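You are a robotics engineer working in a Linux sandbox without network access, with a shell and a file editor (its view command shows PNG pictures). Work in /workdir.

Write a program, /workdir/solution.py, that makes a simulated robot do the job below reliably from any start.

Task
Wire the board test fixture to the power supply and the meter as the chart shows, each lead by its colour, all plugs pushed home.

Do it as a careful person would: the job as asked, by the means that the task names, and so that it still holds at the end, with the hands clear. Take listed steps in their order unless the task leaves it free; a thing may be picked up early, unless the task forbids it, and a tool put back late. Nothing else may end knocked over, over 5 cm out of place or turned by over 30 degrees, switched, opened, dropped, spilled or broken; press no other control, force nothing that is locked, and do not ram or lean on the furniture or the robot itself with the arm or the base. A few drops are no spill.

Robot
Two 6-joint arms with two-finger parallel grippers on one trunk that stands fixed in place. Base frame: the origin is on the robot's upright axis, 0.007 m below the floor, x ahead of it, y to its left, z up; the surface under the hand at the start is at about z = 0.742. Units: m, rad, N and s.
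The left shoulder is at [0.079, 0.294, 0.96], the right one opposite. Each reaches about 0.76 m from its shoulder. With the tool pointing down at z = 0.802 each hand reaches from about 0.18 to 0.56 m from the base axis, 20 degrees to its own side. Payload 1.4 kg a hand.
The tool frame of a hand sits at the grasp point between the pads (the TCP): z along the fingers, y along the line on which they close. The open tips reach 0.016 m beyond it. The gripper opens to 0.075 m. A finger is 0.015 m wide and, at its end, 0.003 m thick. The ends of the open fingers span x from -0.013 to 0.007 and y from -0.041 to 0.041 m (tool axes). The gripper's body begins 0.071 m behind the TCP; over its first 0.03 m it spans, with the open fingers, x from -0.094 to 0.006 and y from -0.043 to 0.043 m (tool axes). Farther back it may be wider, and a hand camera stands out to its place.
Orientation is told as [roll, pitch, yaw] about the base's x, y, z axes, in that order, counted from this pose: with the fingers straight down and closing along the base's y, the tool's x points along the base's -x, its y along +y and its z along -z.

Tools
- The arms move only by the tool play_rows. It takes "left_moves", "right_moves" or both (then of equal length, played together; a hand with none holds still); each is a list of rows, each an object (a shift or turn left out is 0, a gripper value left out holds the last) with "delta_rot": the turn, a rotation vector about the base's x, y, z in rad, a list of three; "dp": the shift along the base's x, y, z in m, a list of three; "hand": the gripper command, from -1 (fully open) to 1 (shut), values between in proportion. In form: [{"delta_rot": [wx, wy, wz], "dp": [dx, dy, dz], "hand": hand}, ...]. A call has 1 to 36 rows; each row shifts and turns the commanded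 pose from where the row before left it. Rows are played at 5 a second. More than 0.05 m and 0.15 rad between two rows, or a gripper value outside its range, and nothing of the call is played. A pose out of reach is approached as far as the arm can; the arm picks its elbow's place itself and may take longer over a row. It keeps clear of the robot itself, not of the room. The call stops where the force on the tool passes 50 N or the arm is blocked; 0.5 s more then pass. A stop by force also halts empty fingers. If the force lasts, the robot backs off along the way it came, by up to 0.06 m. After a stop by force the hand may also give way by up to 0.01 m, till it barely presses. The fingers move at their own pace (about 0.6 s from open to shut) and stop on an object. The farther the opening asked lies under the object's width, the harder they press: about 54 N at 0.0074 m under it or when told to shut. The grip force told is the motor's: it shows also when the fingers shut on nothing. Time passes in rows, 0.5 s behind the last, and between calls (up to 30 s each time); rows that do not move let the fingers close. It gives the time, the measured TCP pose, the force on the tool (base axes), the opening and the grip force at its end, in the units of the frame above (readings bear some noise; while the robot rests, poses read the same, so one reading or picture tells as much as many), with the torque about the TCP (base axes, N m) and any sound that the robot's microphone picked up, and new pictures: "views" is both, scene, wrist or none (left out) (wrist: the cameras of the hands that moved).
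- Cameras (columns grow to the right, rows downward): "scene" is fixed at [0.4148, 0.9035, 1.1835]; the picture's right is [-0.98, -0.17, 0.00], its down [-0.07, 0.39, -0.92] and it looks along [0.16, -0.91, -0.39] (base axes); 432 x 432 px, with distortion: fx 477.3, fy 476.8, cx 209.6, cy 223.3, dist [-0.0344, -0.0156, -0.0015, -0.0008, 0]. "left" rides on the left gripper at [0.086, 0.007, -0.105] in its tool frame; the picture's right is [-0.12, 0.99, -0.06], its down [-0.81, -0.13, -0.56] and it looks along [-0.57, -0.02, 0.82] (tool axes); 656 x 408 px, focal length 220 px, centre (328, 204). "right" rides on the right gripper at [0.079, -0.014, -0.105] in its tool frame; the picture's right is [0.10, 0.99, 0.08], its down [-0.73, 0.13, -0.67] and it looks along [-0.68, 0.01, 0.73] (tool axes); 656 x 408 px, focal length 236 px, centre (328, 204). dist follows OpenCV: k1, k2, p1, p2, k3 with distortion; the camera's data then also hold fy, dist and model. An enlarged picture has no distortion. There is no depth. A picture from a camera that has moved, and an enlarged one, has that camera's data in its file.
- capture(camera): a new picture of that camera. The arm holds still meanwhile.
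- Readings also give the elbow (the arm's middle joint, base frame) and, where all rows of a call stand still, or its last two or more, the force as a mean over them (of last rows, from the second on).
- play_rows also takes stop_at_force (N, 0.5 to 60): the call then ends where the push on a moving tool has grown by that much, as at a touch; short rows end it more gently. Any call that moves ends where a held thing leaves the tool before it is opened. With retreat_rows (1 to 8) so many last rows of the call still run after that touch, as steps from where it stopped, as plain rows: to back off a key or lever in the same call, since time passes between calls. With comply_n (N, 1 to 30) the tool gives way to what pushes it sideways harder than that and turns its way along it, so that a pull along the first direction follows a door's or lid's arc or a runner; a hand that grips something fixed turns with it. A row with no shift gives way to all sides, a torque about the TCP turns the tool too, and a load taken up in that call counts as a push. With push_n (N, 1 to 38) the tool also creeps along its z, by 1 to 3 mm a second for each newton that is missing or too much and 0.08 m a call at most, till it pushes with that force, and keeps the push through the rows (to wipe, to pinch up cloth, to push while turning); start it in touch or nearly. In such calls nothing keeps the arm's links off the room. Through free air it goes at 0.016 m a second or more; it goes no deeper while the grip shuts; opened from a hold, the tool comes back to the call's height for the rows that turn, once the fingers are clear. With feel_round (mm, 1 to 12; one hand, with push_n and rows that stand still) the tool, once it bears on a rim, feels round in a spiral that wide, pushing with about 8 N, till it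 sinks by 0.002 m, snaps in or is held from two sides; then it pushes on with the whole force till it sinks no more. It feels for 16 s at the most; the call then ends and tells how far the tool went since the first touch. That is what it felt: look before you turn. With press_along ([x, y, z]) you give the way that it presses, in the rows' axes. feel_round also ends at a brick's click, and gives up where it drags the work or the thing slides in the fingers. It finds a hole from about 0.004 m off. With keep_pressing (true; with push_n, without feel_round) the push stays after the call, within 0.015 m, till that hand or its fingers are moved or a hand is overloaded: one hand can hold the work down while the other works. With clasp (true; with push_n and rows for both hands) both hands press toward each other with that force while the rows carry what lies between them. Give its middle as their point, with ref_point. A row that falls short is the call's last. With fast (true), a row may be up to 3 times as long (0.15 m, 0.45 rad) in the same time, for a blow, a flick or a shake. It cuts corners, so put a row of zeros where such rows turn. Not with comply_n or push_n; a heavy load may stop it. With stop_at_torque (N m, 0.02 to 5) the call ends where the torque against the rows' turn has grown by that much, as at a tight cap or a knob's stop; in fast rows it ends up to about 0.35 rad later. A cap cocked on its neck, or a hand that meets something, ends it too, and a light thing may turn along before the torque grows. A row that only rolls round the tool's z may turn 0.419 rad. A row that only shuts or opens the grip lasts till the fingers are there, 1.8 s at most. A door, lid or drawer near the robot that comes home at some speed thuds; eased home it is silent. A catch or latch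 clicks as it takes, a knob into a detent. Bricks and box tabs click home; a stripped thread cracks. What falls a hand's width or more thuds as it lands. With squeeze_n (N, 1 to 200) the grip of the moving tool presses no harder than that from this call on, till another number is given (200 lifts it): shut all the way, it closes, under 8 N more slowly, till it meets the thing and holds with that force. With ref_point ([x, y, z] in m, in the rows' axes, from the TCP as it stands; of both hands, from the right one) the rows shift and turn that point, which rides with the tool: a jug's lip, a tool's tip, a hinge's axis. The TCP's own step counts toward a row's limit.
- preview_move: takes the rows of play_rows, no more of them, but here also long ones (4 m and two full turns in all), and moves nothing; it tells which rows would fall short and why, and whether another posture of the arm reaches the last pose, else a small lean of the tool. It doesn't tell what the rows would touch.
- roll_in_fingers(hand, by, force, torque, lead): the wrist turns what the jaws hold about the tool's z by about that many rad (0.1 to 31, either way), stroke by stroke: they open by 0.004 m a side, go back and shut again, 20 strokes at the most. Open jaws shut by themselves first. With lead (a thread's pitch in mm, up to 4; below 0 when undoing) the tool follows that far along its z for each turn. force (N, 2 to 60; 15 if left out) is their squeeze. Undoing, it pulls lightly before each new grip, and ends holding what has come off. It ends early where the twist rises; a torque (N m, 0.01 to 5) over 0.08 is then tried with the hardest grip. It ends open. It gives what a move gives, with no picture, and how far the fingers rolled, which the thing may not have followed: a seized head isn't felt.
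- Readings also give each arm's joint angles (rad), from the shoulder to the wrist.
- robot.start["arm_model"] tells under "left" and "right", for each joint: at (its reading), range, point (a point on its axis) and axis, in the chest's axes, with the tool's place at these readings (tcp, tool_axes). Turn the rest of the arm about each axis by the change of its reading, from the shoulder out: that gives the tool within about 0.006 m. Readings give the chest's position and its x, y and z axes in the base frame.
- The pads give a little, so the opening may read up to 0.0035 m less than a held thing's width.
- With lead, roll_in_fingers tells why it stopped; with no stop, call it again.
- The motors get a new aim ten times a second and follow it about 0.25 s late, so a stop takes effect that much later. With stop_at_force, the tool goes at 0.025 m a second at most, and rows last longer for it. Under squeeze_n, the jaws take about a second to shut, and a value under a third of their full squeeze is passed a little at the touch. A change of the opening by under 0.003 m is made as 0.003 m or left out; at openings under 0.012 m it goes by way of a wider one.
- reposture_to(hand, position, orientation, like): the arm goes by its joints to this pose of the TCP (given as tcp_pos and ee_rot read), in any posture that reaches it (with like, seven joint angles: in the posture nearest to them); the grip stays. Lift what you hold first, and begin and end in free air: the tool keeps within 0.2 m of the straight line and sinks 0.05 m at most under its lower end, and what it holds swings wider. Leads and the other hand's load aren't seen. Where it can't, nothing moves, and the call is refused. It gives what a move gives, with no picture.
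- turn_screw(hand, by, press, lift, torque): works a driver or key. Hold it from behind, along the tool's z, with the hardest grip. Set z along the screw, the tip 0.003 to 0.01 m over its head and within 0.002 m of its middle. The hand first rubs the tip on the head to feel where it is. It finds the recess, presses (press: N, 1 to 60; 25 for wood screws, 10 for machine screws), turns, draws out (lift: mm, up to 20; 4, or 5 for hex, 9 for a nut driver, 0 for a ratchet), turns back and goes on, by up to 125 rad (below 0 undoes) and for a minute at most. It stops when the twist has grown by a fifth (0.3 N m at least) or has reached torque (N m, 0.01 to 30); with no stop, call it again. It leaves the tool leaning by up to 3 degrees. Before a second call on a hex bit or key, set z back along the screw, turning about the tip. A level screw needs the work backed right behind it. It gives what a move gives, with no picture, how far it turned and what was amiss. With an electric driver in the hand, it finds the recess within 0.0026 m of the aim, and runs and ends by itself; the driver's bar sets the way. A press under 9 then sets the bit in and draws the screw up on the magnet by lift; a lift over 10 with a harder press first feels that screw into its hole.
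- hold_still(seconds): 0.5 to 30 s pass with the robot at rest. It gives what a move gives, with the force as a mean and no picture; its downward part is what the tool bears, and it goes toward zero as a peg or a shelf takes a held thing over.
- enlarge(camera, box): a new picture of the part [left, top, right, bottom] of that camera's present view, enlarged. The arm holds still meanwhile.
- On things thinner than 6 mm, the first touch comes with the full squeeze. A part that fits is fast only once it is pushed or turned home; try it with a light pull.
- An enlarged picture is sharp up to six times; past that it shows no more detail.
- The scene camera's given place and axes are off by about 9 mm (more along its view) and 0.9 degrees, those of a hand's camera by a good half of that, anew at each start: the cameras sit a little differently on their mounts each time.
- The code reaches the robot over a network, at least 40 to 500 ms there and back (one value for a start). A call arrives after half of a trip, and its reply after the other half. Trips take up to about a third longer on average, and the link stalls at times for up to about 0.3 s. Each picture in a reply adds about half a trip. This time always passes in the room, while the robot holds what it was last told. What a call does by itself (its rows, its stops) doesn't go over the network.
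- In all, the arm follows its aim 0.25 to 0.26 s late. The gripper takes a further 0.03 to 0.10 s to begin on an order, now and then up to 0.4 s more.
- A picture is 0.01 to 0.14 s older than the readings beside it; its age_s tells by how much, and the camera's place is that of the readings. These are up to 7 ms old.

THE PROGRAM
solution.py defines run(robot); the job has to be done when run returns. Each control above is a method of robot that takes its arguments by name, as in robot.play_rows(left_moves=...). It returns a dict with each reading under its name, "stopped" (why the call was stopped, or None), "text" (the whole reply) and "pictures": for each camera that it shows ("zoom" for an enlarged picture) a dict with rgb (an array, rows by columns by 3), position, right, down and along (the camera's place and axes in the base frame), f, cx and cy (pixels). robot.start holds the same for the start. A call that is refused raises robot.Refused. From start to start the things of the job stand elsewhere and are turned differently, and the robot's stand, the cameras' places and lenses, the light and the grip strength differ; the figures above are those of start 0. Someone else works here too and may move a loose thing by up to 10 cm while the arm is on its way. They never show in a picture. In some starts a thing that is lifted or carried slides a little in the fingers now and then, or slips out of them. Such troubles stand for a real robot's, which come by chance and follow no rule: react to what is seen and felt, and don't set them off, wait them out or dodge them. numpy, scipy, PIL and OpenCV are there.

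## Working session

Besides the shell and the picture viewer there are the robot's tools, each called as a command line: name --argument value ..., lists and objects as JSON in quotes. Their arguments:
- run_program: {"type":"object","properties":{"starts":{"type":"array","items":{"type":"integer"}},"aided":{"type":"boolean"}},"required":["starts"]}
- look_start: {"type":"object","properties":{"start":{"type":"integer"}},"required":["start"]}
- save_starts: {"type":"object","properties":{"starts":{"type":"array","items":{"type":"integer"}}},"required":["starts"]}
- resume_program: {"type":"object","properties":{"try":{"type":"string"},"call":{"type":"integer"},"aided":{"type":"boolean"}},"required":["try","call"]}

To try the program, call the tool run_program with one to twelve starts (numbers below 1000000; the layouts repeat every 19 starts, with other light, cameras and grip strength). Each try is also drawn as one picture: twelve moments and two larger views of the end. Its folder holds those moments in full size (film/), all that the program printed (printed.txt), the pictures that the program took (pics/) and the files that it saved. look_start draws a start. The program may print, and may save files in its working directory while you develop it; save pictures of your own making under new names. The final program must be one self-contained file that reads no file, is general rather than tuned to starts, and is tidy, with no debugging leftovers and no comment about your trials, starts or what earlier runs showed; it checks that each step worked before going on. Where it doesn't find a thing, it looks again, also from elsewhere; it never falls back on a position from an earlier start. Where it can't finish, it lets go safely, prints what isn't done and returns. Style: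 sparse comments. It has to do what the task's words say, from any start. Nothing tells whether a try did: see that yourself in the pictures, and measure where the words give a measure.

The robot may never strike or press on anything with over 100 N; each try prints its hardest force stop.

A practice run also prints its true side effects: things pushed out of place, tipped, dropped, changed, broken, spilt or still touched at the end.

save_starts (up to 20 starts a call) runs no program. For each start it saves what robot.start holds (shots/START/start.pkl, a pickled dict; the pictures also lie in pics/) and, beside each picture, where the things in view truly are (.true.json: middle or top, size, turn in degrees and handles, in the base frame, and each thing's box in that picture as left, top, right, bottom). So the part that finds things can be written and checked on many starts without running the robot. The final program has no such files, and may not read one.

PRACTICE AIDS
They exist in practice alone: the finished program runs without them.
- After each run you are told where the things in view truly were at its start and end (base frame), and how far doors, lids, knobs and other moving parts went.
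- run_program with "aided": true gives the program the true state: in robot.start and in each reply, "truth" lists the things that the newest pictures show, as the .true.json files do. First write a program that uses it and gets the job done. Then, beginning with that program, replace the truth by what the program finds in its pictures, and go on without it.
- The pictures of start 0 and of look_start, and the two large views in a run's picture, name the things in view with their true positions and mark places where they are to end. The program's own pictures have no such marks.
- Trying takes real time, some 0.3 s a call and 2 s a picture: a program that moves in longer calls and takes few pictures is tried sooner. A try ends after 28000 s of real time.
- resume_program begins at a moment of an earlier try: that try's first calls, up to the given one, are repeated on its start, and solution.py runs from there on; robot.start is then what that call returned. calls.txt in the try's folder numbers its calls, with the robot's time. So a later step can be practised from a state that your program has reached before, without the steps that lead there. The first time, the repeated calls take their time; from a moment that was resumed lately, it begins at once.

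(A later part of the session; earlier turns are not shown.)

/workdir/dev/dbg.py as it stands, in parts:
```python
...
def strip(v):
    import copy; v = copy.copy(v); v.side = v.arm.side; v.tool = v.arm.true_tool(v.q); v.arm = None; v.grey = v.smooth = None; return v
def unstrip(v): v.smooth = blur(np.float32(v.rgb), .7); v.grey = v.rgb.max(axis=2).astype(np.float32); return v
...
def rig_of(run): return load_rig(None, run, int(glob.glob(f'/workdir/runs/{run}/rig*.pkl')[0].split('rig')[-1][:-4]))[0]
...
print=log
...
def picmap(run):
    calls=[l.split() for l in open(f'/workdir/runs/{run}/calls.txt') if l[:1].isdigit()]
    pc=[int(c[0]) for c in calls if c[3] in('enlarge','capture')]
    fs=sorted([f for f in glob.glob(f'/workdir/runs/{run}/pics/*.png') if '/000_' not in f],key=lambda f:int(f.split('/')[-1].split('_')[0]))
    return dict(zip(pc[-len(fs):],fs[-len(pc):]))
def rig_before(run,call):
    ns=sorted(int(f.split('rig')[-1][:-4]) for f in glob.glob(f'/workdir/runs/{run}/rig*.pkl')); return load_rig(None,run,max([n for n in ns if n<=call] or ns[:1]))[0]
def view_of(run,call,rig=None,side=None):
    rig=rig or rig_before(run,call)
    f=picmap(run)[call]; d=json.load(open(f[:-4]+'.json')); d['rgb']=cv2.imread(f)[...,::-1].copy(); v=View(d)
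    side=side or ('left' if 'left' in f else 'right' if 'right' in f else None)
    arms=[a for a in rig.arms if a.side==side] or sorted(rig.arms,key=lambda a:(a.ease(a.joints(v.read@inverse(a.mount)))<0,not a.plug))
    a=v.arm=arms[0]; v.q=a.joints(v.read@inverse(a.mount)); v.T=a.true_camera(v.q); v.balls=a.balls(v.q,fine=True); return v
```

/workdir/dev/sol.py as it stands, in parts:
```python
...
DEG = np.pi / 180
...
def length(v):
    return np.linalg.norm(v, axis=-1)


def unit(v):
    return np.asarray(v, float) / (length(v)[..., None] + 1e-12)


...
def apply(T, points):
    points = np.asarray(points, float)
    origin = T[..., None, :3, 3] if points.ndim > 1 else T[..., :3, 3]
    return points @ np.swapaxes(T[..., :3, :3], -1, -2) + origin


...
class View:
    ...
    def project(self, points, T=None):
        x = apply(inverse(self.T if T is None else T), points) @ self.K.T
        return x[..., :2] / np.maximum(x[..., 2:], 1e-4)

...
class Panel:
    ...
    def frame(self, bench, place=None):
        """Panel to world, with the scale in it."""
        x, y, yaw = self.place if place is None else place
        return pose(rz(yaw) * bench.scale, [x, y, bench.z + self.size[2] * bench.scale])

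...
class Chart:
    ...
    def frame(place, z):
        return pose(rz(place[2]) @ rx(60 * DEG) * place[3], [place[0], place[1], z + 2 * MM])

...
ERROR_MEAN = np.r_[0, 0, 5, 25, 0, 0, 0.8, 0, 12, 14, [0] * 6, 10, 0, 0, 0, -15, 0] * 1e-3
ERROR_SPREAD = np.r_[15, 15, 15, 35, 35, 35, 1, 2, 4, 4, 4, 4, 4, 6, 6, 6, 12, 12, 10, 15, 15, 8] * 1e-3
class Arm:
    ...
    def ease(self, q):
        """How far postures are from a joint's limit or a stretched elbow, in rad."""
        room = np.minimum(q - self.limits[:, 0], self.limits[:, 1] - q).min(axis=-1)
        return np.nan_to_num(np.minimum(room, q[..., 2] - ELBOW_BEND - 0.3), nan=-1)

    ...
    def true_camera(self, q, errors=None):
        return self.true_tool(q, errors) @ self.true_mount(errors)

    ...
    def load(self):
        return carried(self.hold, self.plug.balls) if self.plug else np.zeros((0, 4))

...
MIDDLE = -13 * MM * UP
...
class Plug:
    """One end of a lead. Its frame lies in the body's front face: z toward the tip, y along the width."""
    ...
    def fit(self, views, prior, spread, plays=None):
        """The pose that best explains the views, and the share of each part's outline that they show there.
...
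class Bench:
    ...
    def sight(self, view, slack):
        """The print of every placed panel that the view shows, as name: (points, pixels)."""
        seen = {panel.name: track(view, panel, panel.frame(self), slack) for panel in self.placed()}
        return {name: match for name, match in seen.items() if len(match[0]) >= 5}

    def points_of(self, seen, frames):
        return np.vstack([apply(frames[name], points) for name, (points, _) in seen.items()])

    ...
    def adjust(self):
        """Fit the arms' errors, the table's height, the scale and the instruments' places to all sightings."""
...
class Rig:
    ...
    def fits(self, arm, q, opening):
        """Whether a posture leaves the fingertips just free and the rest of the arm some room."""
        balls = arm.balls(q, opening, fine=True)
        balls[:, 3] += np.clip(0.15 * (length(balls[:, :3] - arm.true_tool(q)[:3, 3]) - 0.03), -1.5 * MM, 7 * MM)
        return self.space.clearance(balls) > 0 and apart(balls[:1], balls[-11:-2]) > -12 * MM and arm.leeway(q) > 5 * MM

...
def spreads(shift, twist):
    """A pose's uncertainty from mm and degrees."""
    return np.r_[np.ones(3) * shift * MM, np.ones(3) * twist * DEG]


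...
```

View /workdir/v/a.png

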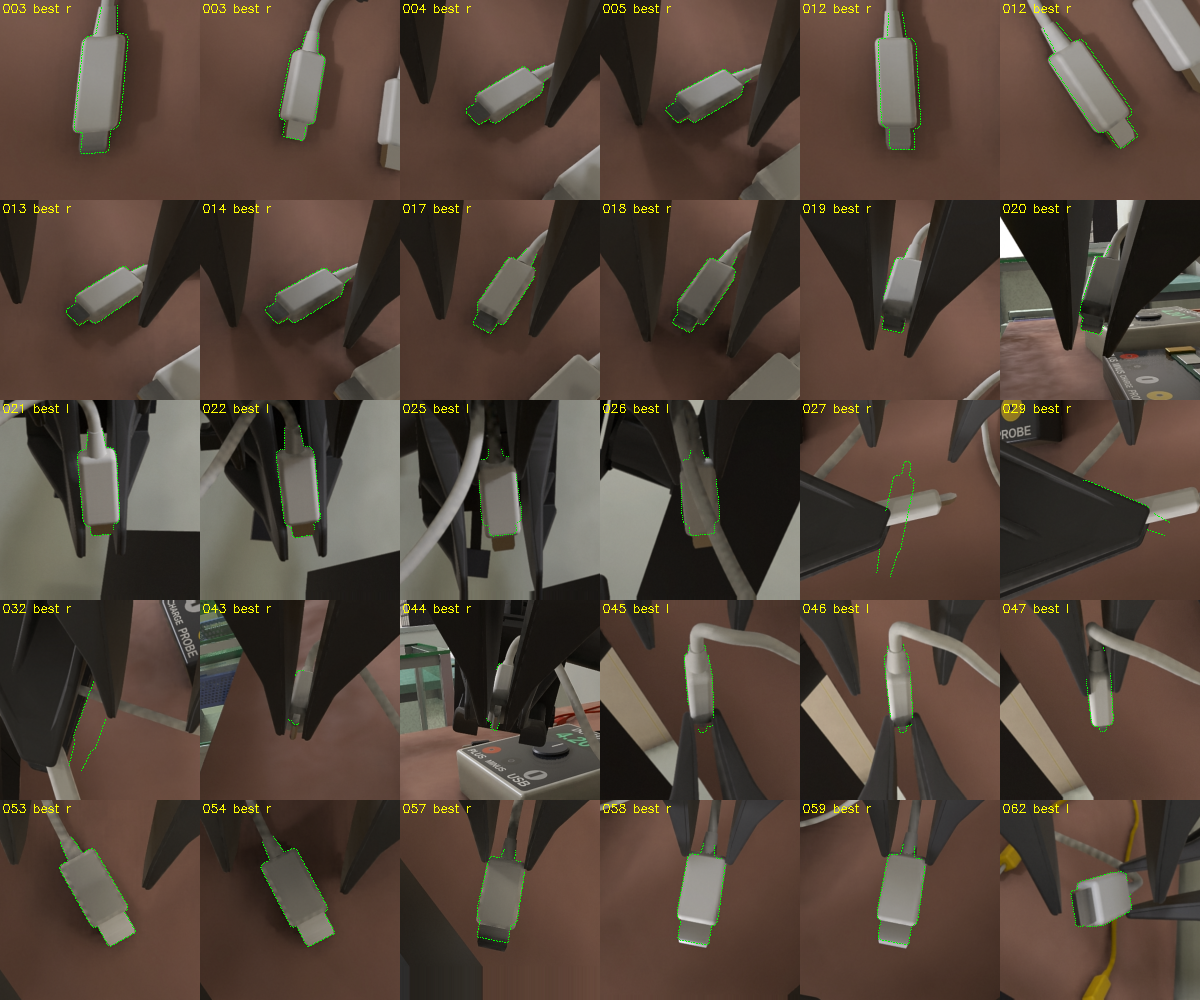

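```bash
cd /workdir && grep -v "saved at" runs/028_start41/log.txt | grep -v " best " | cut -c1-220 | head -220; cd dev; python3 -c "
from dbg import *
for r in ('028_start20','028_start41','025_start23','025_start5'): print(r,rig_of(r).bench.scale)"
```

```text
@48 t127 w>fCHARGE
    grip 11.4
 @63 right front a104 r-0 p[-4.6 -1.  17.8] w 0.0114 cover 2.9
    take 6.6
 @76 left rear a26 r-89 p[ 5.4 -1.1 34.5] w 0.0066 cover 17.2
    socket [1.6 2. ] right 3.5
    socket [1.3 0.3] left 5.1
    socket [2.4 1. ] left 4.9
    hover [ 2.4 -2.3 -4.2] [-0.0005  0.0019 -0.0017]
    7 [-3.3  5.3  7.2] [0.2 1.1 9.6]
    12 [-2.9  6.4  8.6] [ 1.1 -2.7 15.2]
    17 [-3.8  8.8 10.5] [-1.6  1.7 17.8]
    21 [-4.5 10.6 12.3] [-0.5 -0.6 20.2]
    25 [-4.3 12.5 14.3] [ 1.7 -0.2 24.7]
    30 [-5.9 15.2 20.3] [ 1.5 -0.2 28.5]
    35 [-5.7 16.2 21.9] [ 2.5 -2.7 33.3]
    39 [-5.5 17.2 22.9] [ 5.  -5.  37.2]
@108 t267 w>fCHARGE
    socket [ 0.3 -4.5] right 4.0
  18 examine white d [ 0.  -0.  -5.7] [0.1 0.2 4.6] q [0.07 0.08 0.63]
    socket [-4.6 -5.4] right 3.9
  19 examine white d [-0.   0.1 -1.7] [ 0.2 -0.   1.7] q [0.08 0.01 0.  ]
    socket [-0.2 -0.8] left 3.2
  20 examine white d [ 0.1  0.2 -5.7] [ 0.3 -0.3 -1. ] q [0.04 0.01 0.74]
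    socket [-1.4 -6.8] right 3.7
  21 examine white d [-0.  -0.  -5.5] [ 0.2  0.  -0.2] q [0.03 0.   0.81]
    socket [-5.4 -4.4] right 4.3
  22 examine white d [ 0.   0.1 -2.8] [-0.1 -0.2 -1.4] q [0.17 0.   0.  ]
    grip 11.4
 @136 left front a-75 r180 p[-0.8 -0.2 16.7] w 0.0114 cover 8.8
    take 6.9
 @148 right rear a15 r-90 p[ 5.5 -1.1 30. ] w 0.0066 cover 13.4
    socket [ 3.7 -6.1] left 3.0
    socket [ 0.5 -0. ] right 4.0
    socket [ 1.1 -0.3] right 4.0
    hover [ 0.4 -0.  -2. ] [0. 0. 0.]
    7 [-1.2  1.3  2.1] [2.4 3.1 6.2]
    12 [-0.   1.9  4. ] [-1.  -1.1  9.9]
    17 [-0.1  2.8  6.9] [ 1.   1.  14.9]
   # 167 ['heard: snap']
    21 [ 0.8  3.7 11.6] [-0.8 -1.2 18.1]
@170 t402 w>sUSB
    grip 14.4
 @188 right front a-95 r-179 p[-4.8 -1.2 14. ] w 0.0141 cover 11.0
    take 7.8
 @201 left rear a2 r-89 p[ 1.3 -1.1 32.4] w 0.0075 cover 16.2
    socket [-1.   2.7] right 3.2
    socket [0.  0.2] left 3.8
    socket [-0.1  0.6] left 3.6
    hover [ 0.2  1.2 -3. ] [ 0.0003 -0.0003 -0.0006]
    7 [0.2 1.2 3.7] [-2.3  2.   4.5]
    12 [-0.4  1.5  6. ] [-2.1  0.7 10.9]
   # 222 ['heard: snap']
    17 [ 0.1  2.1 11.8] [-1.4  2.  14.9]
@225 t524 b>sMINUS
    grip 9.6
 @242 left rear a114 r1 p[20.8 -0.2  6.6] w 0.0096 cover 13.2
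    take 9.9
 @255 right front a-103 r-89 p[ 0.1 -1.   9.5] w 0.0093 cover 7.3
    take 9.6
 @269 left rear a6 r90 p[ 3.2  0.1 30.7] w 0.0096 cover 14.3
    socket [1.4 2.1] right 3.6
    socket [-0.7  0.3] left 5.1
    socket [-0.9  0. ] left 5.0
    hover [-0.3 -0.  -1.2] [ 0.0004  0.0002 -0.001 ]
    7 [ 0.5 -0.9  5.6] [-1.1  1.   7.1]
    12 [ 0.1 -1.2 10. ] [-0.4 -0.3  9.9]
    17 [ 0.5 -1.2 11.8] [ 1.6 -0.6 16. ]
    21 [ 0.7 -1.4 13.5] [ 0.2 -0.5 19.6]
   # 290 ['heard: snap']
    25 [ 0.6 -2.7 18.6] [ 2.3 -0.1 24.6]
@293 t670 b>fMINUS
    grip 9.6
 @310 left front a105 r0 p[-2.2  0.1 12.6] w 0.0096 cover 8.5
    take 9.9
 @323 right rear a15 r179 p[ 2.6 -0.1 33.7] w 0.0096 cover 16.4
    socket [-5.9 -1.9] left 2.0
    socket [ 7.6 -3.9] right 3.2
    socket [ 7.1 -5.3] right 3.2
    hover [18.2 -8.7 -3.7] [-0.006 -0.006 -0.006]
    7 [17.1 -9.3  1.8] [-1.1  0.7  6.3]
    12 [ 16.4 -10.    3.4] [-1.4  1.3 11.2]
    17 [ 15.6 -10.6   5.1] [ 0.9  1.  16. ]
    21 [ 13.4 -10.7   8.2] [ 1.2  1.8 19.5]
    25 [ 11.9 -11.   12. ] [ 0.5  0.1 25.3]
    30 [ 10.4 -11.6  16.5] [ 4.2  2.4 30.3]
    35 [  9.5 -12.4  18.6] [-1.7 -1.5 34.2]
   # 353 ['stopped in row 5 (right hand): the arm was blocked; the commanded pose is now the measured one']
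@356 t805 b>fMINUS
    socket [5.7 3.9] left 3.4
  88 examine black d [-0.   0.1 -4.3] [ 0.2 -0.6 -0.4] q [0.12 0.07 0.22]
    socket [-5.2  4.6] right 1.5
  89 examine black d [0.1 0.  0.8] [  0.5  -0.9 -15.9] q [0.2  0.32 0.36]
    socket [-2.6 -8.7] left 1.5
  90 examine black d [ 0.   0.  -3.1] [-0.3 -0.3 -4.5] q [0.13 0.05 0.18]
    socket [1.5 9.9] right 1.9
  91 examine black d [-0.  -0.  -3.6] [0.2 0.  2.2] q [0.07 0.02 0.21]
    socket [-8.8 -1. ] left 2.3
  92 examine black d [0.  0.  2.4] [ 0.5 -0.2  5.1] q [0.15 0.22 0.28]
  ! 398 black lead to fixture MINUS: could not find the plug
@398 t915 b>fMINUS
  ! 430 black lead to fixture MINUS: could not find the plug
@430 t996 b>fMINUS
  ! 458 black lead to fixture MINUS: no hand can get at the plug
@458 t1053 r>sPLUS
    grip 9.6
 @475 left rear a115 r0 p[20.6 -0.8  5.7] w 0.0096 cover 13.0
    take 9.6
 @488 right front a-108 r-88 p[-2.  -0.3 13.3] w 0.0096 cover 8.4
    take 9.6
 @506 left rear a8 r90 p[ 2.4  0.3 31.5] w 0.0096 cover 14.8
    socket [-4.3 -0.5] right 3.0
    socket [1.8 1.1] left 4.7
    socket [2.1 1.1] left 5.0
    hover [ 0.6 -0.6 -3.2] [ 0.0016 -0.0002  0.0021]
    7 [ 0.8 -1.3  5.8] [-4.3  1.6  4.9]
    12 [ 0.8 -1.7  9.6] [-2.6  0.9 10.6]
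    17 [ 0.5 -1.7 11.2] [-1.   0.2 14.7]
    21 [ 0.2 -1.8 13.1] [-0.7  0.2 18.6]
    25 [-0.3 -4.  15.4] [ 1.1 -0.5 25.2]
    30 [-1.5 -4.4 17.4] [ 2.7 -0.5 28.3]
    35 [-1.4 -6.2 22.5] [ 1.7 -0.1 32.1]
    39 [-0.3 -6.8 23.7] [-0.7  0.3 34.1]
@533 t1235 r>sPLUS
    socket [2.6 1.7] left 3.7
  146 examine red d [ 0.1  0.1 -3.1] [-0.8 -0.6 -2. ] q [0.85 0.79 0.34]
    socket [-1.7 -0.1] left 3.2
  147 examine red d [ 0.  -0.1 -4.9] [-1.6  0.1 -4.5] q [0.68 0.79 0.38]
    socket [-2.2  1.1] left 3.7
  148 examine red d [ 0.1  0.  -4.2] [-2.3 -0.8  1.8] q [0.77 0.29 0.24]
    grip 9.6
    hover [ 0.  -0.  10.3] [0. 0. 0.]
    7 [ 0.6 -0.6 11.7] [-1.6  0.6  7.3]
    12 [ 0.6 -1.  13. ] [-0.3  0.  12. ]
    17 [-0.2 -0.9 14.1] [ 0.9  1.2 17.8]
    21 [-0.7 -1.  15.5] [ 1.5  1.7 20.9]
   # 556 ['heard: snap']
    25 [-1.1 -1.5 20.5] [-0.4  2.1 23.2]
@559 t1290 r>fPLUS
    grip 9.9
 @575 left front a104 r-0 p[-0.8 -0.1 13.7] w 0.0096 cover 9.1
    take 9.9
 @588 right rear a24 r89 p[10.1 -0.6 33.3] w 0.0096 cover 17.5
    socket [-0.  -0.5] left 2.7
    socket [ 1.7 -1.4] right 4.1
    socket [ 2.  -2.7] right 4.0
    hover [ 0.8 -0.1 -0.8] [-0.0007 -0.002  -0.0005]
    7 [1.  0.6 5.1] [2.8 1.4 5.7]
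    12 [ 1.3 -1.7 11. ] [ 1.4  1.4 11.2]
    17 [ 1.9 -2.4 13.7] [ 2.  -0.6 14.7]
    21 [ 2.9 -5.  17.6] [ 0.8  3.1 20. ]
   # 609 ['heard: snap']
    25 [ 3.2 -5.6 22.8] [ 1.2  1.7 21.9]
@612 t1406 y>mVOLTS
  ! 621 yellow lead to meter VOLTS: the plug is no longer where it was
HOME 5 real 3025
028_start20 0.9767047062124027
028_start41 1.0029460901841567
025_start23 1.0147327594487554
025_start5 1.0020594672960135
```

```bash
cd /workdir && cat pics.py | head -20; ./pics.py 028_start41 62-112,308-362 5 0.38
```

```text
#!/usr/bin/env python3
# pics.py run from to [cols scale step]
import sys,glob,cv2,numpy as np
run=sys.argv[1]; rng=[tuple(map(int,x.split('-'))) for x in sys.argv[2].split(',')]; cols=int(sys.argv[3]) if len(sys.argv)>3 else 4; sc=float(sys.argv[4]) if len(sys.argv)>4 else .5
calls=[l.split() for l in open(f'/workdir/runs/{run}/calls.txt') if l[:1].isdigit()]
pc=[int(c[0]) for c in calls if c[3] in('enlarge','capture')]
fs=sorted([f for f in glob.glob(f'/workdir/runs/{run}/pics/*.png') if '/000_' not in f],key=lambda f:int(f.split('/')[-1].split('_')[0]))
pc=pc[-len(fs):]; fs=fs[-len(pc):]
ims=[]
for c,f in zip(pc,fs):
    if any(r[0]<=c<=r[-1] for r in rng):
        im=cv2.resize(cv2.imread(f)[::-1,::-1],None,fx=sc,fy=sc,interpolation=cv2.INTER_AREA); im=np.uint8((im/255.)**.7*255); cv2.putText(im,str(c),(4,14),0,.5,(0,255,255)); ims.append(im)
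H=max(i.shape[0] for i in ims);W=max(i.shape[1] for i in ims)
ims=[cv2.copyMakeBorder(i,0,H-i.shape[0],0,W-i.shape[1],0) for i in ims]
while len(ims)%cols: ims.append(ims[0]*0)
cv2.imwrite('/workdir/v/a.png',np.vstack([np.hstack(ims[i:i+cols]) for i in range(0,len(ims),cols)])); print(len(ims))
35
```

View /workdir/v/a.png

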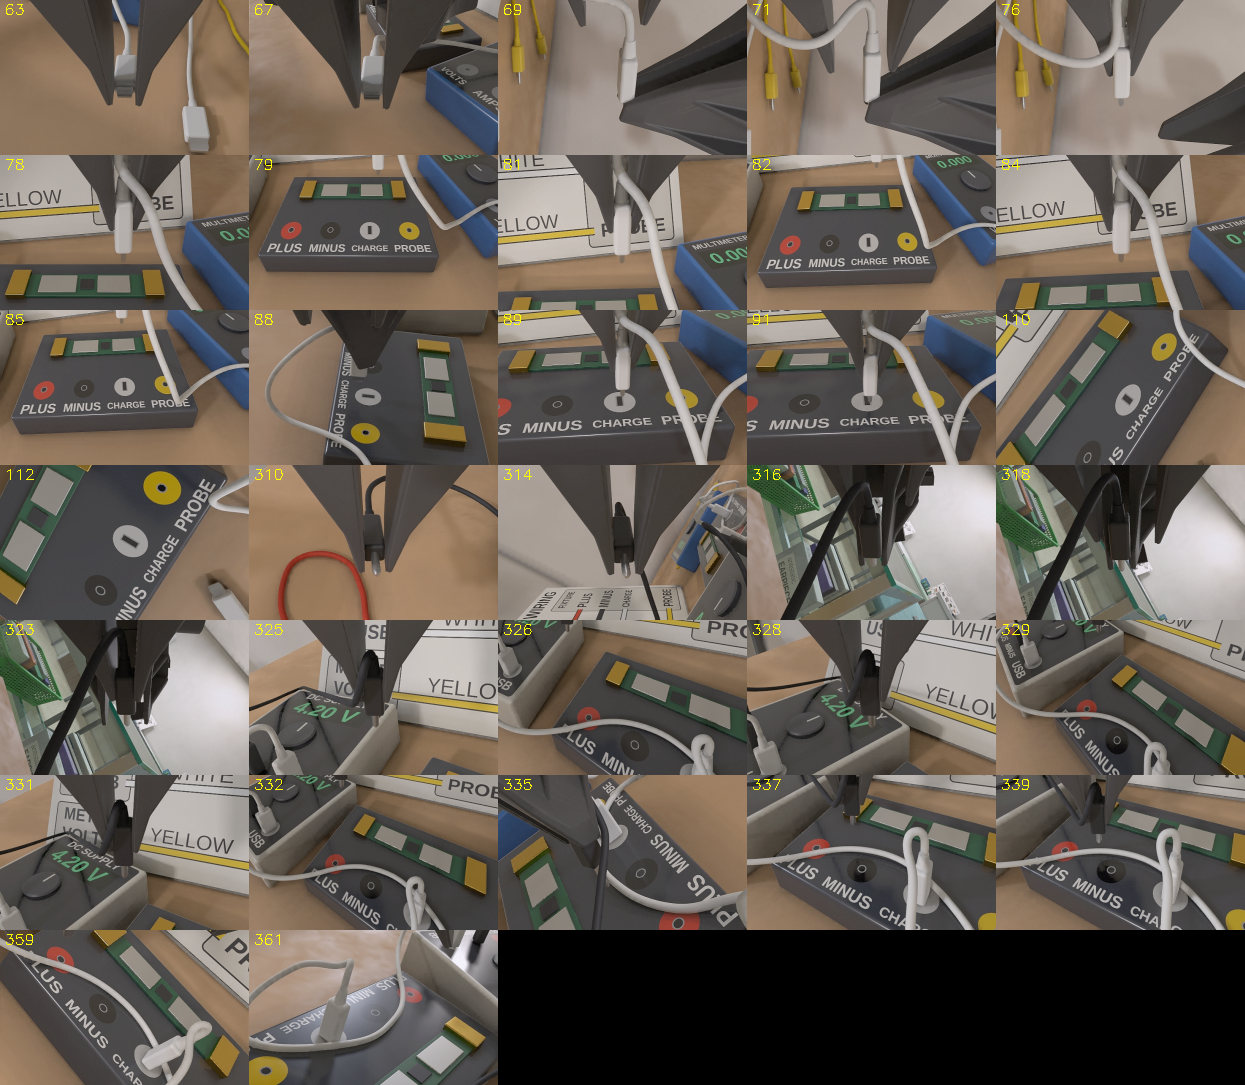

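```bash
cd /workdir && ./pics.py 028_start41 294-302,325,331,335,339,368-374 3 0.62; ls runs/028_start41/film
```

```text
12
00_0s.png
01_51s.png
02_100s.png
03_175s.png
04_245s.png
05_345s.png
06_487s.png
07_675s.png
08_933s.png
09_1092s.png
10_1279s.png
11_1438s.png
```

View /workdir/v/a.png

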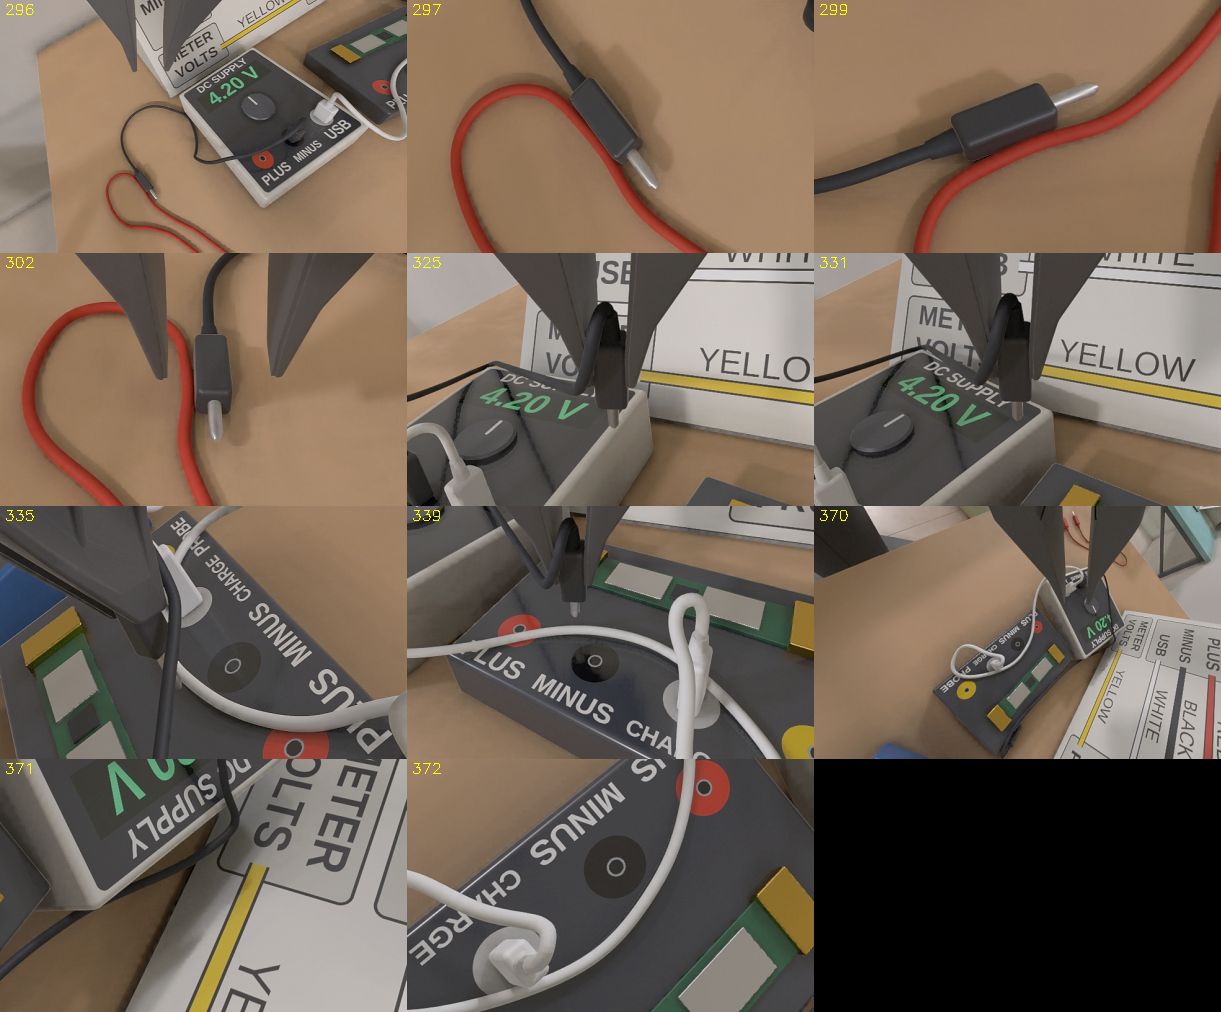

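View /workdir/runs/028_start41/film.png

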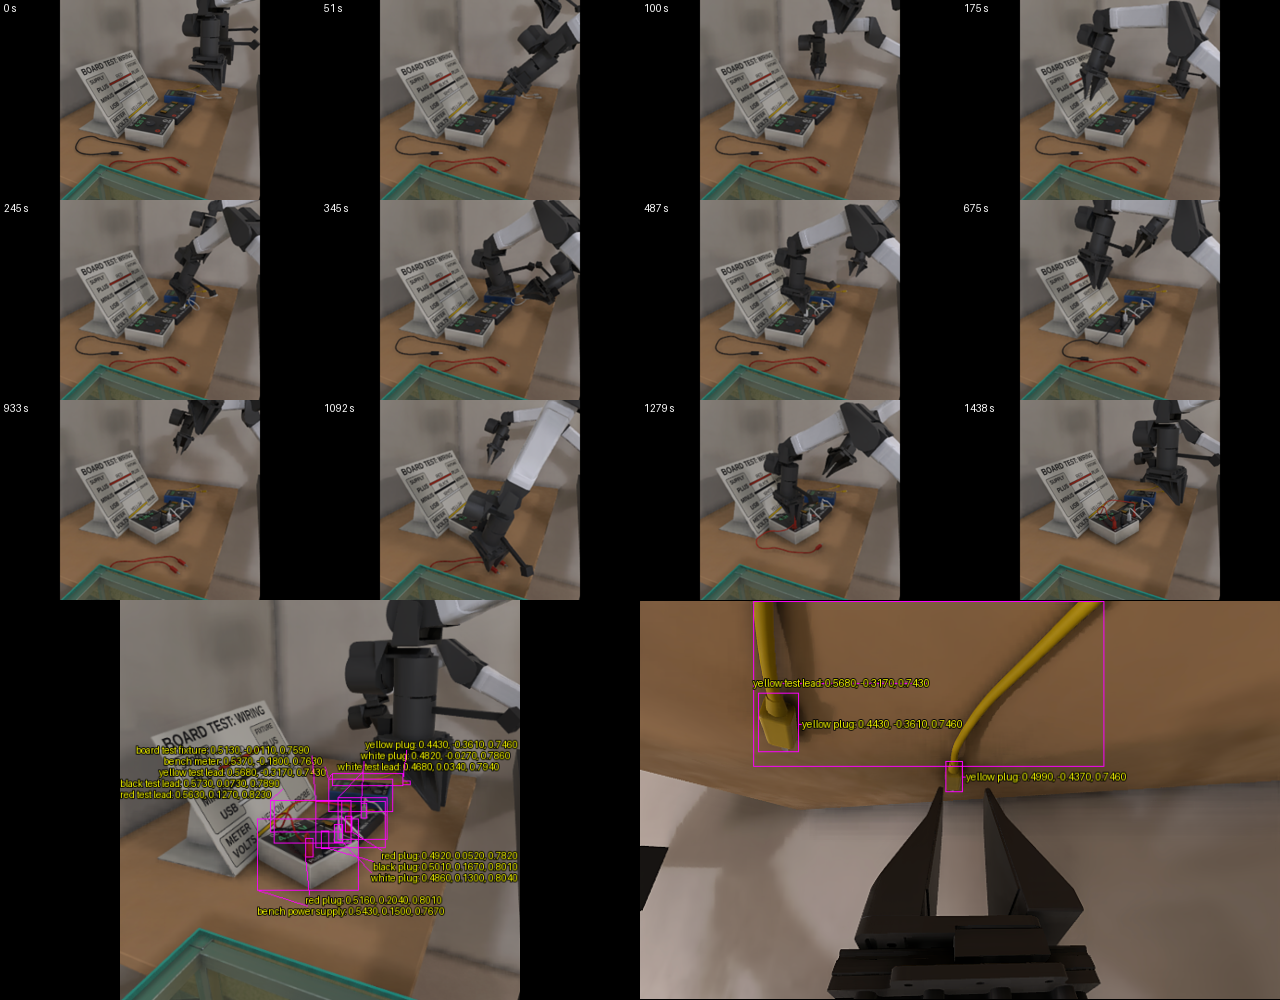

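```bash
cd /workdir && tail -12 runs/028_start41/log.txt | cut -c1-200; cd dev; cat > t22.py <<'E'
from dbg import *
import sol
C=[]
for run in ('025_start23','025_start5','028_start41','028_start20'):
    sc=rig_of(run).bench.scale
    for f in sorted(glob.glob(f'/workdir/runs/{run}/fit*.pkl')):
        name,c,s,vs,T0,T,q=pickle.load(open(f,'rb')); pl=Plug(c,s,sc)
        if len(vs)==2 and q[0]>.55:
            for v in vs: unstrip(v)
            C.append((run,f[-7:-4],pl,vs,T,vs[0].side!=vs[1].side))
pickle.dump(C,open('/tmp/two.pkl','wb'))
for held in (True,False):
  out=[]
  for run,n,pl,vs,T,h in C:
    if h!=held: continue
    v=vs[-1]; T1,q=pl.fit([v],T,spreads(2.5,4)); ray=unit(T[:3,3]-v.eye); d=apply(T1,MIDDLE)-apply(T,MIDDLE)
    out.append(f'{pl.colour[0]}{pl.kind[0]}{d@ray*1e3*.14/length(T[:3,3]-v.eye):+.1f}/{(np.arccos(T1[:3,2]@ray)-np.arccos(T[:3,2]@ray))/DEG:+.0f}')
  print(held,' '.join(out))
E
python3 t22.py; python3 -c "
from dbg import *
n=len(glob.glob('/workdir/runs/028_start41/fit*'))
fits('028_start41',list(range(n-4,n))+[2,3,4,5,6,7,8,9,10,11,12,13,14,15,16,17],6,200)"
```

```text
   # 609 ['heard: snap']
    25 [ 3.2 -5.6 22.8] [ 1.2  1.7 21.9]
@612 t1406 y>mVOLTS
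saved at 612
  163 best yellow d [0.1 2.2 1.3] [-2.3 -2.3  0.8] q [0.88 0.84 0.49]
  164 best yellow d [ 6.8 -0.2 -0.7] [-0.5  2.5 -0.4] q [0.61 0.71 0.53]
  165 best yellow d [ 4.  -0.8  1. ] [-0.4  2.8 -2.6] q [0.84 0.47 0.55]
  166 best yellow d [-0.7 -0.3 -0.9] [-0.2  0.6 -0.3] q [0.81 0.68 0.57]
  167 best yellow d [ 0.3 -2.2  1. ] [-1.4 -0.   0.1] q [0.19 0.   0.02]
  ! 621 yellow lead to meter VOLTS: the plug is no longer where it was
HOME 5 real 3025
saved at 621
True wC-0.1/-2 wC+0.0/-2 wC+0.0/+1 wU+0.1/-1 bb+0.8/+1 yb+2.2/+2 yb+1.0/-1 wC-0.1/-1 wC+0.2/-0 wC+0.2/+0 wC+0.2/+1 yb+2.3/+2 yb+0.5/+1 rb+0.2/+2 bb+4.5/+3 wC-0.9/-1 wU+0.1/-1 rb+3.1/+1 rb+3.5/+3 wC-0.6/-1
False wC+0.2/+0 wC+0.3/+1 wU-0.2/+2 bb-1.7/+0 yb-0.4/+1 yb-1.0/-1 wU-0.3/-2 wU+0.2/-0 wU-0.6/-0 wC-0.3/-2 wC+0.6/+0 wU-0.3/+1 wU-0.6/-0 wU-0.2/-4 wU-0.0/-1 yb+0.1/+0 yb-0.0/-1 yb-1.7/-3 rb-0.2/+1 rb+2.5/+3 rb+0.1/+0 rb-0.5/-6 rb-0.2/-2 rb-0.3/-2 rb-0.3/+1 rb-0.3/+0 bb+0.1/+3 bb-0.1/+0 bb-0.9/-3 bb+0.1/+1 wC+0.9/-1 wC+0.7/+0 wU+0.1/-1 bb-0.3/+2 bb-0.8/-1 rb-0.3/-1 rb-0.3/+0 yb-1.2/+2 yb-1.8/+2 yb-2.0/+1 wU+0.2/+3 wC+0.3/+0 wU-0.7/-0 wU-0.9/+0 wC-0.0/+1 wC+0.1/-0 wU-0.0/-1 wC-0.9/-1 wU+0.4/-0
```

View /workdir/v/a.png

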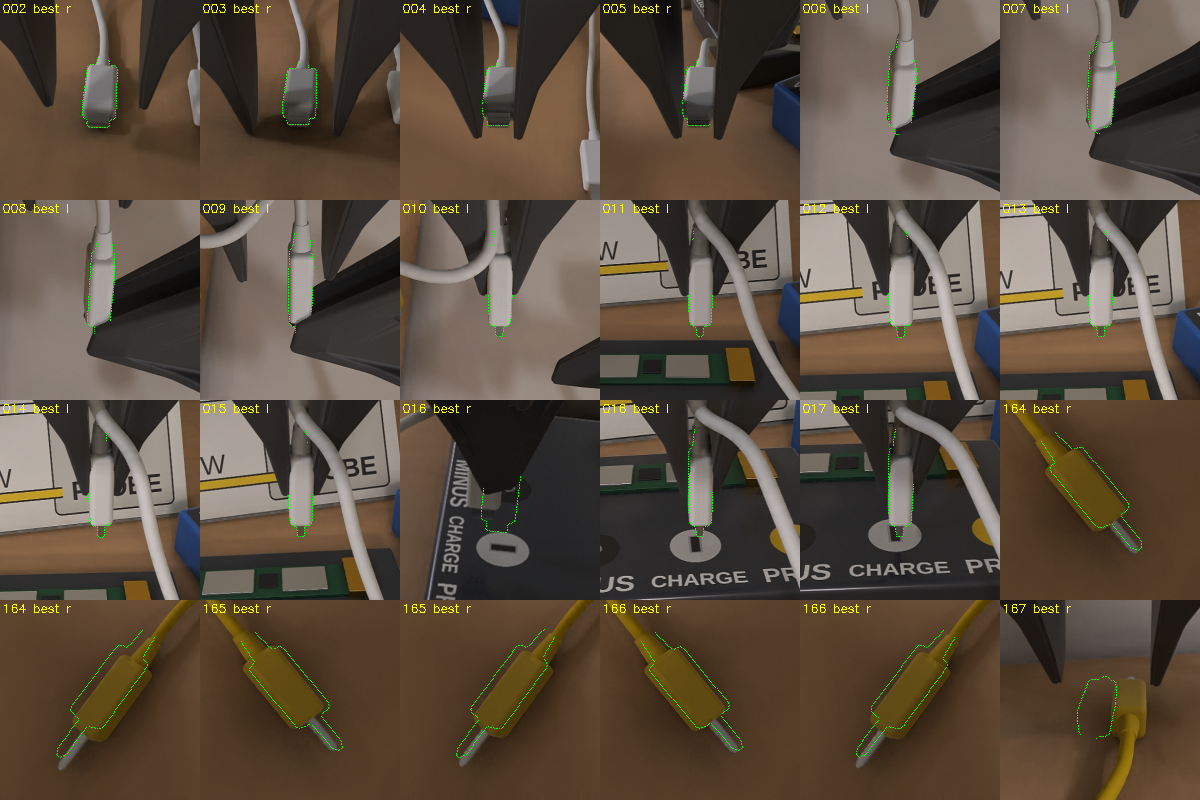

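```bash
cd /workdir && ls runs/028_start41/pics | sed -n '1,12p;60,64p'; cat runs/028_start41/pics/$(ls runs/028_start41/pics | grep zoom.json | head -1); cd dev; cat > t23.py <<'E'
from dbg import *
# all sightings of a run
def collect(run,last=10**9,skip={}):
    rig=rig_before(run,0); b=rig.bench; out=[]
    for c,f in picmap(run).items():
        if c>last: break
        best=None
        for side in ('left','right'):
            if ('left' in f or 'right' in f) and side not in f: continue
            v=view_of(run,c,rig,side)
            if not v.arm.ease(v.q)>-.02: continue
            seen={n:m for n,m in b.sight(v,.025).items() if c<skip.get(n,1e9)}; n=sum(len(m[0]) for m in seen.values())
            if n:
                P=b.points_of(seen,{k:b.frame(k) for k in seen}); e=length(v.project(P)-np.vstack([m[1] for m in seen.values()])).mean()*length(P.mean(0)-v.eye)/v.f
                if best is None or e<best[0]: best=(e,c,v,seen)
        if best: e,c,v,seen=best; v=strip(v); v.rgb=None; out.append((c,v,seen,e))
    pickle.dump(out,open(f'/tmp/sight_{run}.pkl','wb')); print(run,' '.join(f'{c}{v.side[0]}:{e*1e3:.1f}' for c,v,s,e in out))
collect(sys.argv[1],int(sys.argv[2]),eval(sys.argv[3]))
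E
(python3 t23.py 028_start41 700 "{'supply':320}" & python3 t23.py 028_start20 700 "{}"; wait)
```

```text
000_left.json
000_left.png
000_right.json
000_right.png
000_scene.json
000_scene.png
002_left.json
002_left.png
005_right.json
005_right.png
007_left.json
007_left.png
073_zoom.png
075_zoom.json
075_zoom.png
081_zoom.json
081_zoom.png
{"position": [0.3533, -0.0784, 1.1265], "right": [-0.1876, 0.9234, 0.3351], "down": [0.0785, -0.326, 0.9421], "along": [0.9791, 0.203, -0.0114], "f": 269.5, "cx": 340.2, "cy": 248.7, "age_s": 0.035}028_start20 2l:0.9 4r:3.0 6l:1.0 8r:0.5 10r:2.7 13l:0.7 15l:1.1 17l:1.2 19l:1.4 21l:1.3 23l:0.8 25l:0.5 27l:0.6 30r:0.8 32r:2.4 34r:0.8 36r:0.6 38r:1.4 40r:1.5 42r:0.8 44r:0.8 46l:2.7 48r:0.5 50r:1.9 70r:0.9 91r:1.0 106r:2.2 137r:1.7 157r:1.4 170l:2.4 174l:1.3 176l:2.1 188r:0.4
028_start41 2l:2.4 4r:1.5 6l:1.0 8r:3.9 13l:1.3 15l:2.1 17l:0.7 19l:2.5 21l:1.5 23l:0.9 25l:1.2 27l:1.6 30r:3.8 32r:1.4 34r:3.4 36r:10.5 38r:6.7 40r:2.9 42r:3.0 44r:5.3 46l:0.8 50r:9.1 79l:3.7 82l:3.4 85l:0.3 88r:2.6 89l:1.3 91l:2.4 110r:4.1 112r:7.1 114l:0.8 116r:6.6 118r:7.0 121r:4.2 140l:1.5 142r:1.1 144r:0.7 148r:0.6 152r:5.2 155r:3.6 158l:2.2 174l:0.7 203l:1.9 204l:1.7 206l:1.4 207l:1.0 210r:3.2 213l:0.7 228l:1.2 272l:2.0 273l:1.8 276r:2.9 277l:0.7 279l:0.8 296l:1.3 314l:2.4 335l:1.7 359l:2.0 363l:1.3 365r:2.3 367l:1.6 370r:1.4 375l:2.7 377r:4.0 379r:7.1 380r:7.4 385r:6.0 387l:2.8 392r:1.4 400l:3.6 404r:6.2 407r:4.8 411l:1.2 414l:3.1 419r:4.8 421r:8.0 422r:8.2 430r:1.3 432l:4.1 437r:4.6 439l:2.1 441r:7.4 445r:7.4 447r:3.0 453l:3.0 460l:4.6 579l:0.8
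```

```bash
cd /workdir/dev; cat > t24.py <<'E'
from dbg import *
def setup(run):
    rig=rig_before(run,0); S=pickle.load(open(f'/tmp/sight_{run}.pkl','rb'))
    for c,v,s,e in S: v.arm=[a for a in rig.arms if a.side==v.side][0]
    return rig,S
def errs(rig,S):
    b=rig.bench; out=[]
    for c,v,seen,e in S:
        v.T=v.arm.true_camera(v.q); P=b.points_of(seen,{k:b.frame(k) for k in seen}); out.append(1e3*length(v.project(P)-np.vstack([m[1] for m in seen.values()])).mean()*length(P.mean(0)-v.eye)/v.f)
    return np.array(out)
if __name__=='__main__':
  for run in ('028_start41',):
    rig,S=setup(run); b=rig.bench
    for a in rig.arms: print(((a.errors-ERROR_MEAN)/ERROR_SPREAD).round(1))
    for last in (46,46,999,999):
        b.sightings=[(v,s) for c,v,s,e in S if c<last]; r=b.adjust(); print(last,np.median(r),r.max(),b.z,b.scale); print(' '.join(f'{x[0]}{x[1].side[0]}:{e:.1f}' for x,e in zip(S,errs(rig,S)) if x[1].side=='right'))
        for a in rig.arms: print(((a.errors-ERROR_MEAN)/ERROR_SPREAD).round(1))
E
python3 t24.py
```

```text
[-0.1 -0.  -0.6  0.5 -0.5 -0.6  0.  -0.  -0.9  0.1 -0.8 -0.1  1.2 -2.6  2.2  0.1 -0.1  0.2 -0.1 -0.1 -0.   0. ]
[-0.2  0.8 -0.3  1.6 -0.4  0.5  0.1 -1.3 -1.8  0.3 -0.8  0.3  1.4 -0.6 -1.6  0.   0.1 -0.2 -0.1 -0.4 -0.2 -0. ]
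46 0.753103748143695 1.093295561482212 0.7401266942281846 1.002837763954986
4r:1.5 8r:4.0 30r:3.9 32r:1.4 34r:3.3 36r:10.6 38r:6.7 40r:3.0 42r:2.9 44r:5.3 50r:9.2 88r:2.6 110r:4.2 112r:7.0 116r:6.6 118r:6.9 121r:4.2 142r:1.1 144r:0.6 148r:0.5 152r:5.1 155r:3.5 210r:3.3 276r:2.9 365r:2.4 370r:1.2 377r:3.9 379r:7.1 380r:7.4 385r:6.1 392r:1.4 404r:6.0 407r:4.7 419r:4.6 421r:8.0 422r:8.2 430r:1.3 437r:4.5 441r:7.5 445r:7.5 447r:2.9
[-0.1 -0.1 -0.5  0.5 -0.5 -0.6  0.1 -0.1 -0.8  0.1 -0.8 -0.1  1.1 -2.6  2.3  0.1 -0.1  0.2 -0.1 -0.1 -0.   0. ]
[-0.2  0.9 -0.3  1.6 -0.4  0.5 -0.  -1.3 -2.   0.2 -0.8  0.3  1.4 -0.6 -1.6  0.   0.1 -0.2 -0.1 -0.4 -0.3 -0. ]
46 0.7531125726796304 1.093064860325515 0.740127102285226 1.002838596049656
4r:1.5 8r:4.0 30r:3.9 32r:1.4 34r:3.3 36r:10.6 38r:6.7 40r:3.0 42r:2.9 44r:5.3 50r:9.2 88r:2.6 110r:4.2 112r:7.0 116r:6.6 118r:6.9 121r:4.2 142r:1.1 144r:0.6 148r:0.5 152r:5.1 155r:3.5 210r:3.3 276r:2.9 365r:2.4 370r:1.2 377r:3.9 379r:7.1 380r:7.4 385r:6.1 392r:1.4 404r:6.0 407r:4.7 419r:4.6 421r:8.0 422r:8.2 430r:1.3 437r:4.5 441r:7.5 445r:7.5 447r:2.9
[-0.1 -0.1 -0.5  0.5 -0.5 -0.6  0.1 -0.1 -0.8  0.1 -0.8 -0.1  1.1 -2.6  2.3  0.1 -0.1  0.2 -0.1 -0.1 -0.   0.1]
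[-0.2  0.9 -0.3  1.6 -0.4  0.5 -0.  -1.3 -2.   0.2 -0.8  0.3  1.4 -0.6 -1.6  0.   0.1 -0.2 -0.1 -0.4 -0.3 -0. ]
999 0.7945228141429663 1.96723810563583 0.7417065113589756 1.0008490699005115
4r:2.6 8r:2.0 30r:3.3 32r:2.4 34r:0.8 36r:15.1 38r:9.4 40r:2.8 42r:4.5 44r:4.7 50r:3.9 88r:1.6 110r:2.8 112r:2.7 116r:2.9 118r:3.6 121r:0.8 142r:0.6 144r:1.2 148r:0.9 152r:2.2 155r:0.9 210r:1.9 276r:3.0 365r:1.6 370r:2.4 377r:2.1 379r:2.5 380r:2.7 385r:9.1 392r:3.4 404r:3.0 407r:2.0 419r:2.2 421r:3.2 422r:3.4 430r:4.0 437r:1.3 441r:11.2 445r:2.5 447r:1.9
[-0.2 -0.2 -0.6  0.5 -0.5 -0.6  0.1 -0.  -1.1 -0.2 -0.9 -0.2  1.1 -2.7  2.3  0.1 -0.2  0.2 -0.1 -0.   0.2  0.1]
[-0.3  0.5 -0.8  1.4 -0.4  0.5  0.  -0.4 -0.9 -0.1 -0.9  0.4  1.  -0.6 -1.8  0.   0.2 -0.2 -0.2 -0.5 -0.1 -0.1]
999 0.7942527755685209 1.9678865053639916 0.7417128177145731 1.0008187919824143
4r:2.6 8r:2.0 30r:3.3 32r:2.4 34r:0.8 36r:15.2 38r:9.4 40r:2.8 42r:4.5 44r:4.7 50r:3.9 88r:1.6 110r:2.8 112r:2.7 116r:2.9 118r:3.6 121r:0.8 142r:0.6 144r:1.2 148r:0.9 152r:2.2 155r:0.9 210r:1.9 276r:3.0 365r:1.6 370r:2.4 377r:2.1 379r:2.5 380r:2.7 385r:9.1 392r:3.4 404r:3.0 407r:2.0 419r:2.2 421r:3.2 422r:3.4 430r:4.0 437r:1.3 441r:11.3 445r:2.5 447r:1.9
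[-0.2 -0.2 -0.6  0.5 -0.5 -0.6  0.1 -0.  -1.1 -0.2 -0.9 -0.2  1.1 -2.7  2.3  0.1 -0.2  0.2 -0.1 -0.   0.2  0.1]
[-0.3  0.5 -0.7  1.4 -0.4  0.5  0.  -0.4 -0.9 -0.1 -0.9  0.4  1.  -0.6 -1.8  0.   0.2 -0.2 -0.2 -0.5 -0.  -0.1]
```

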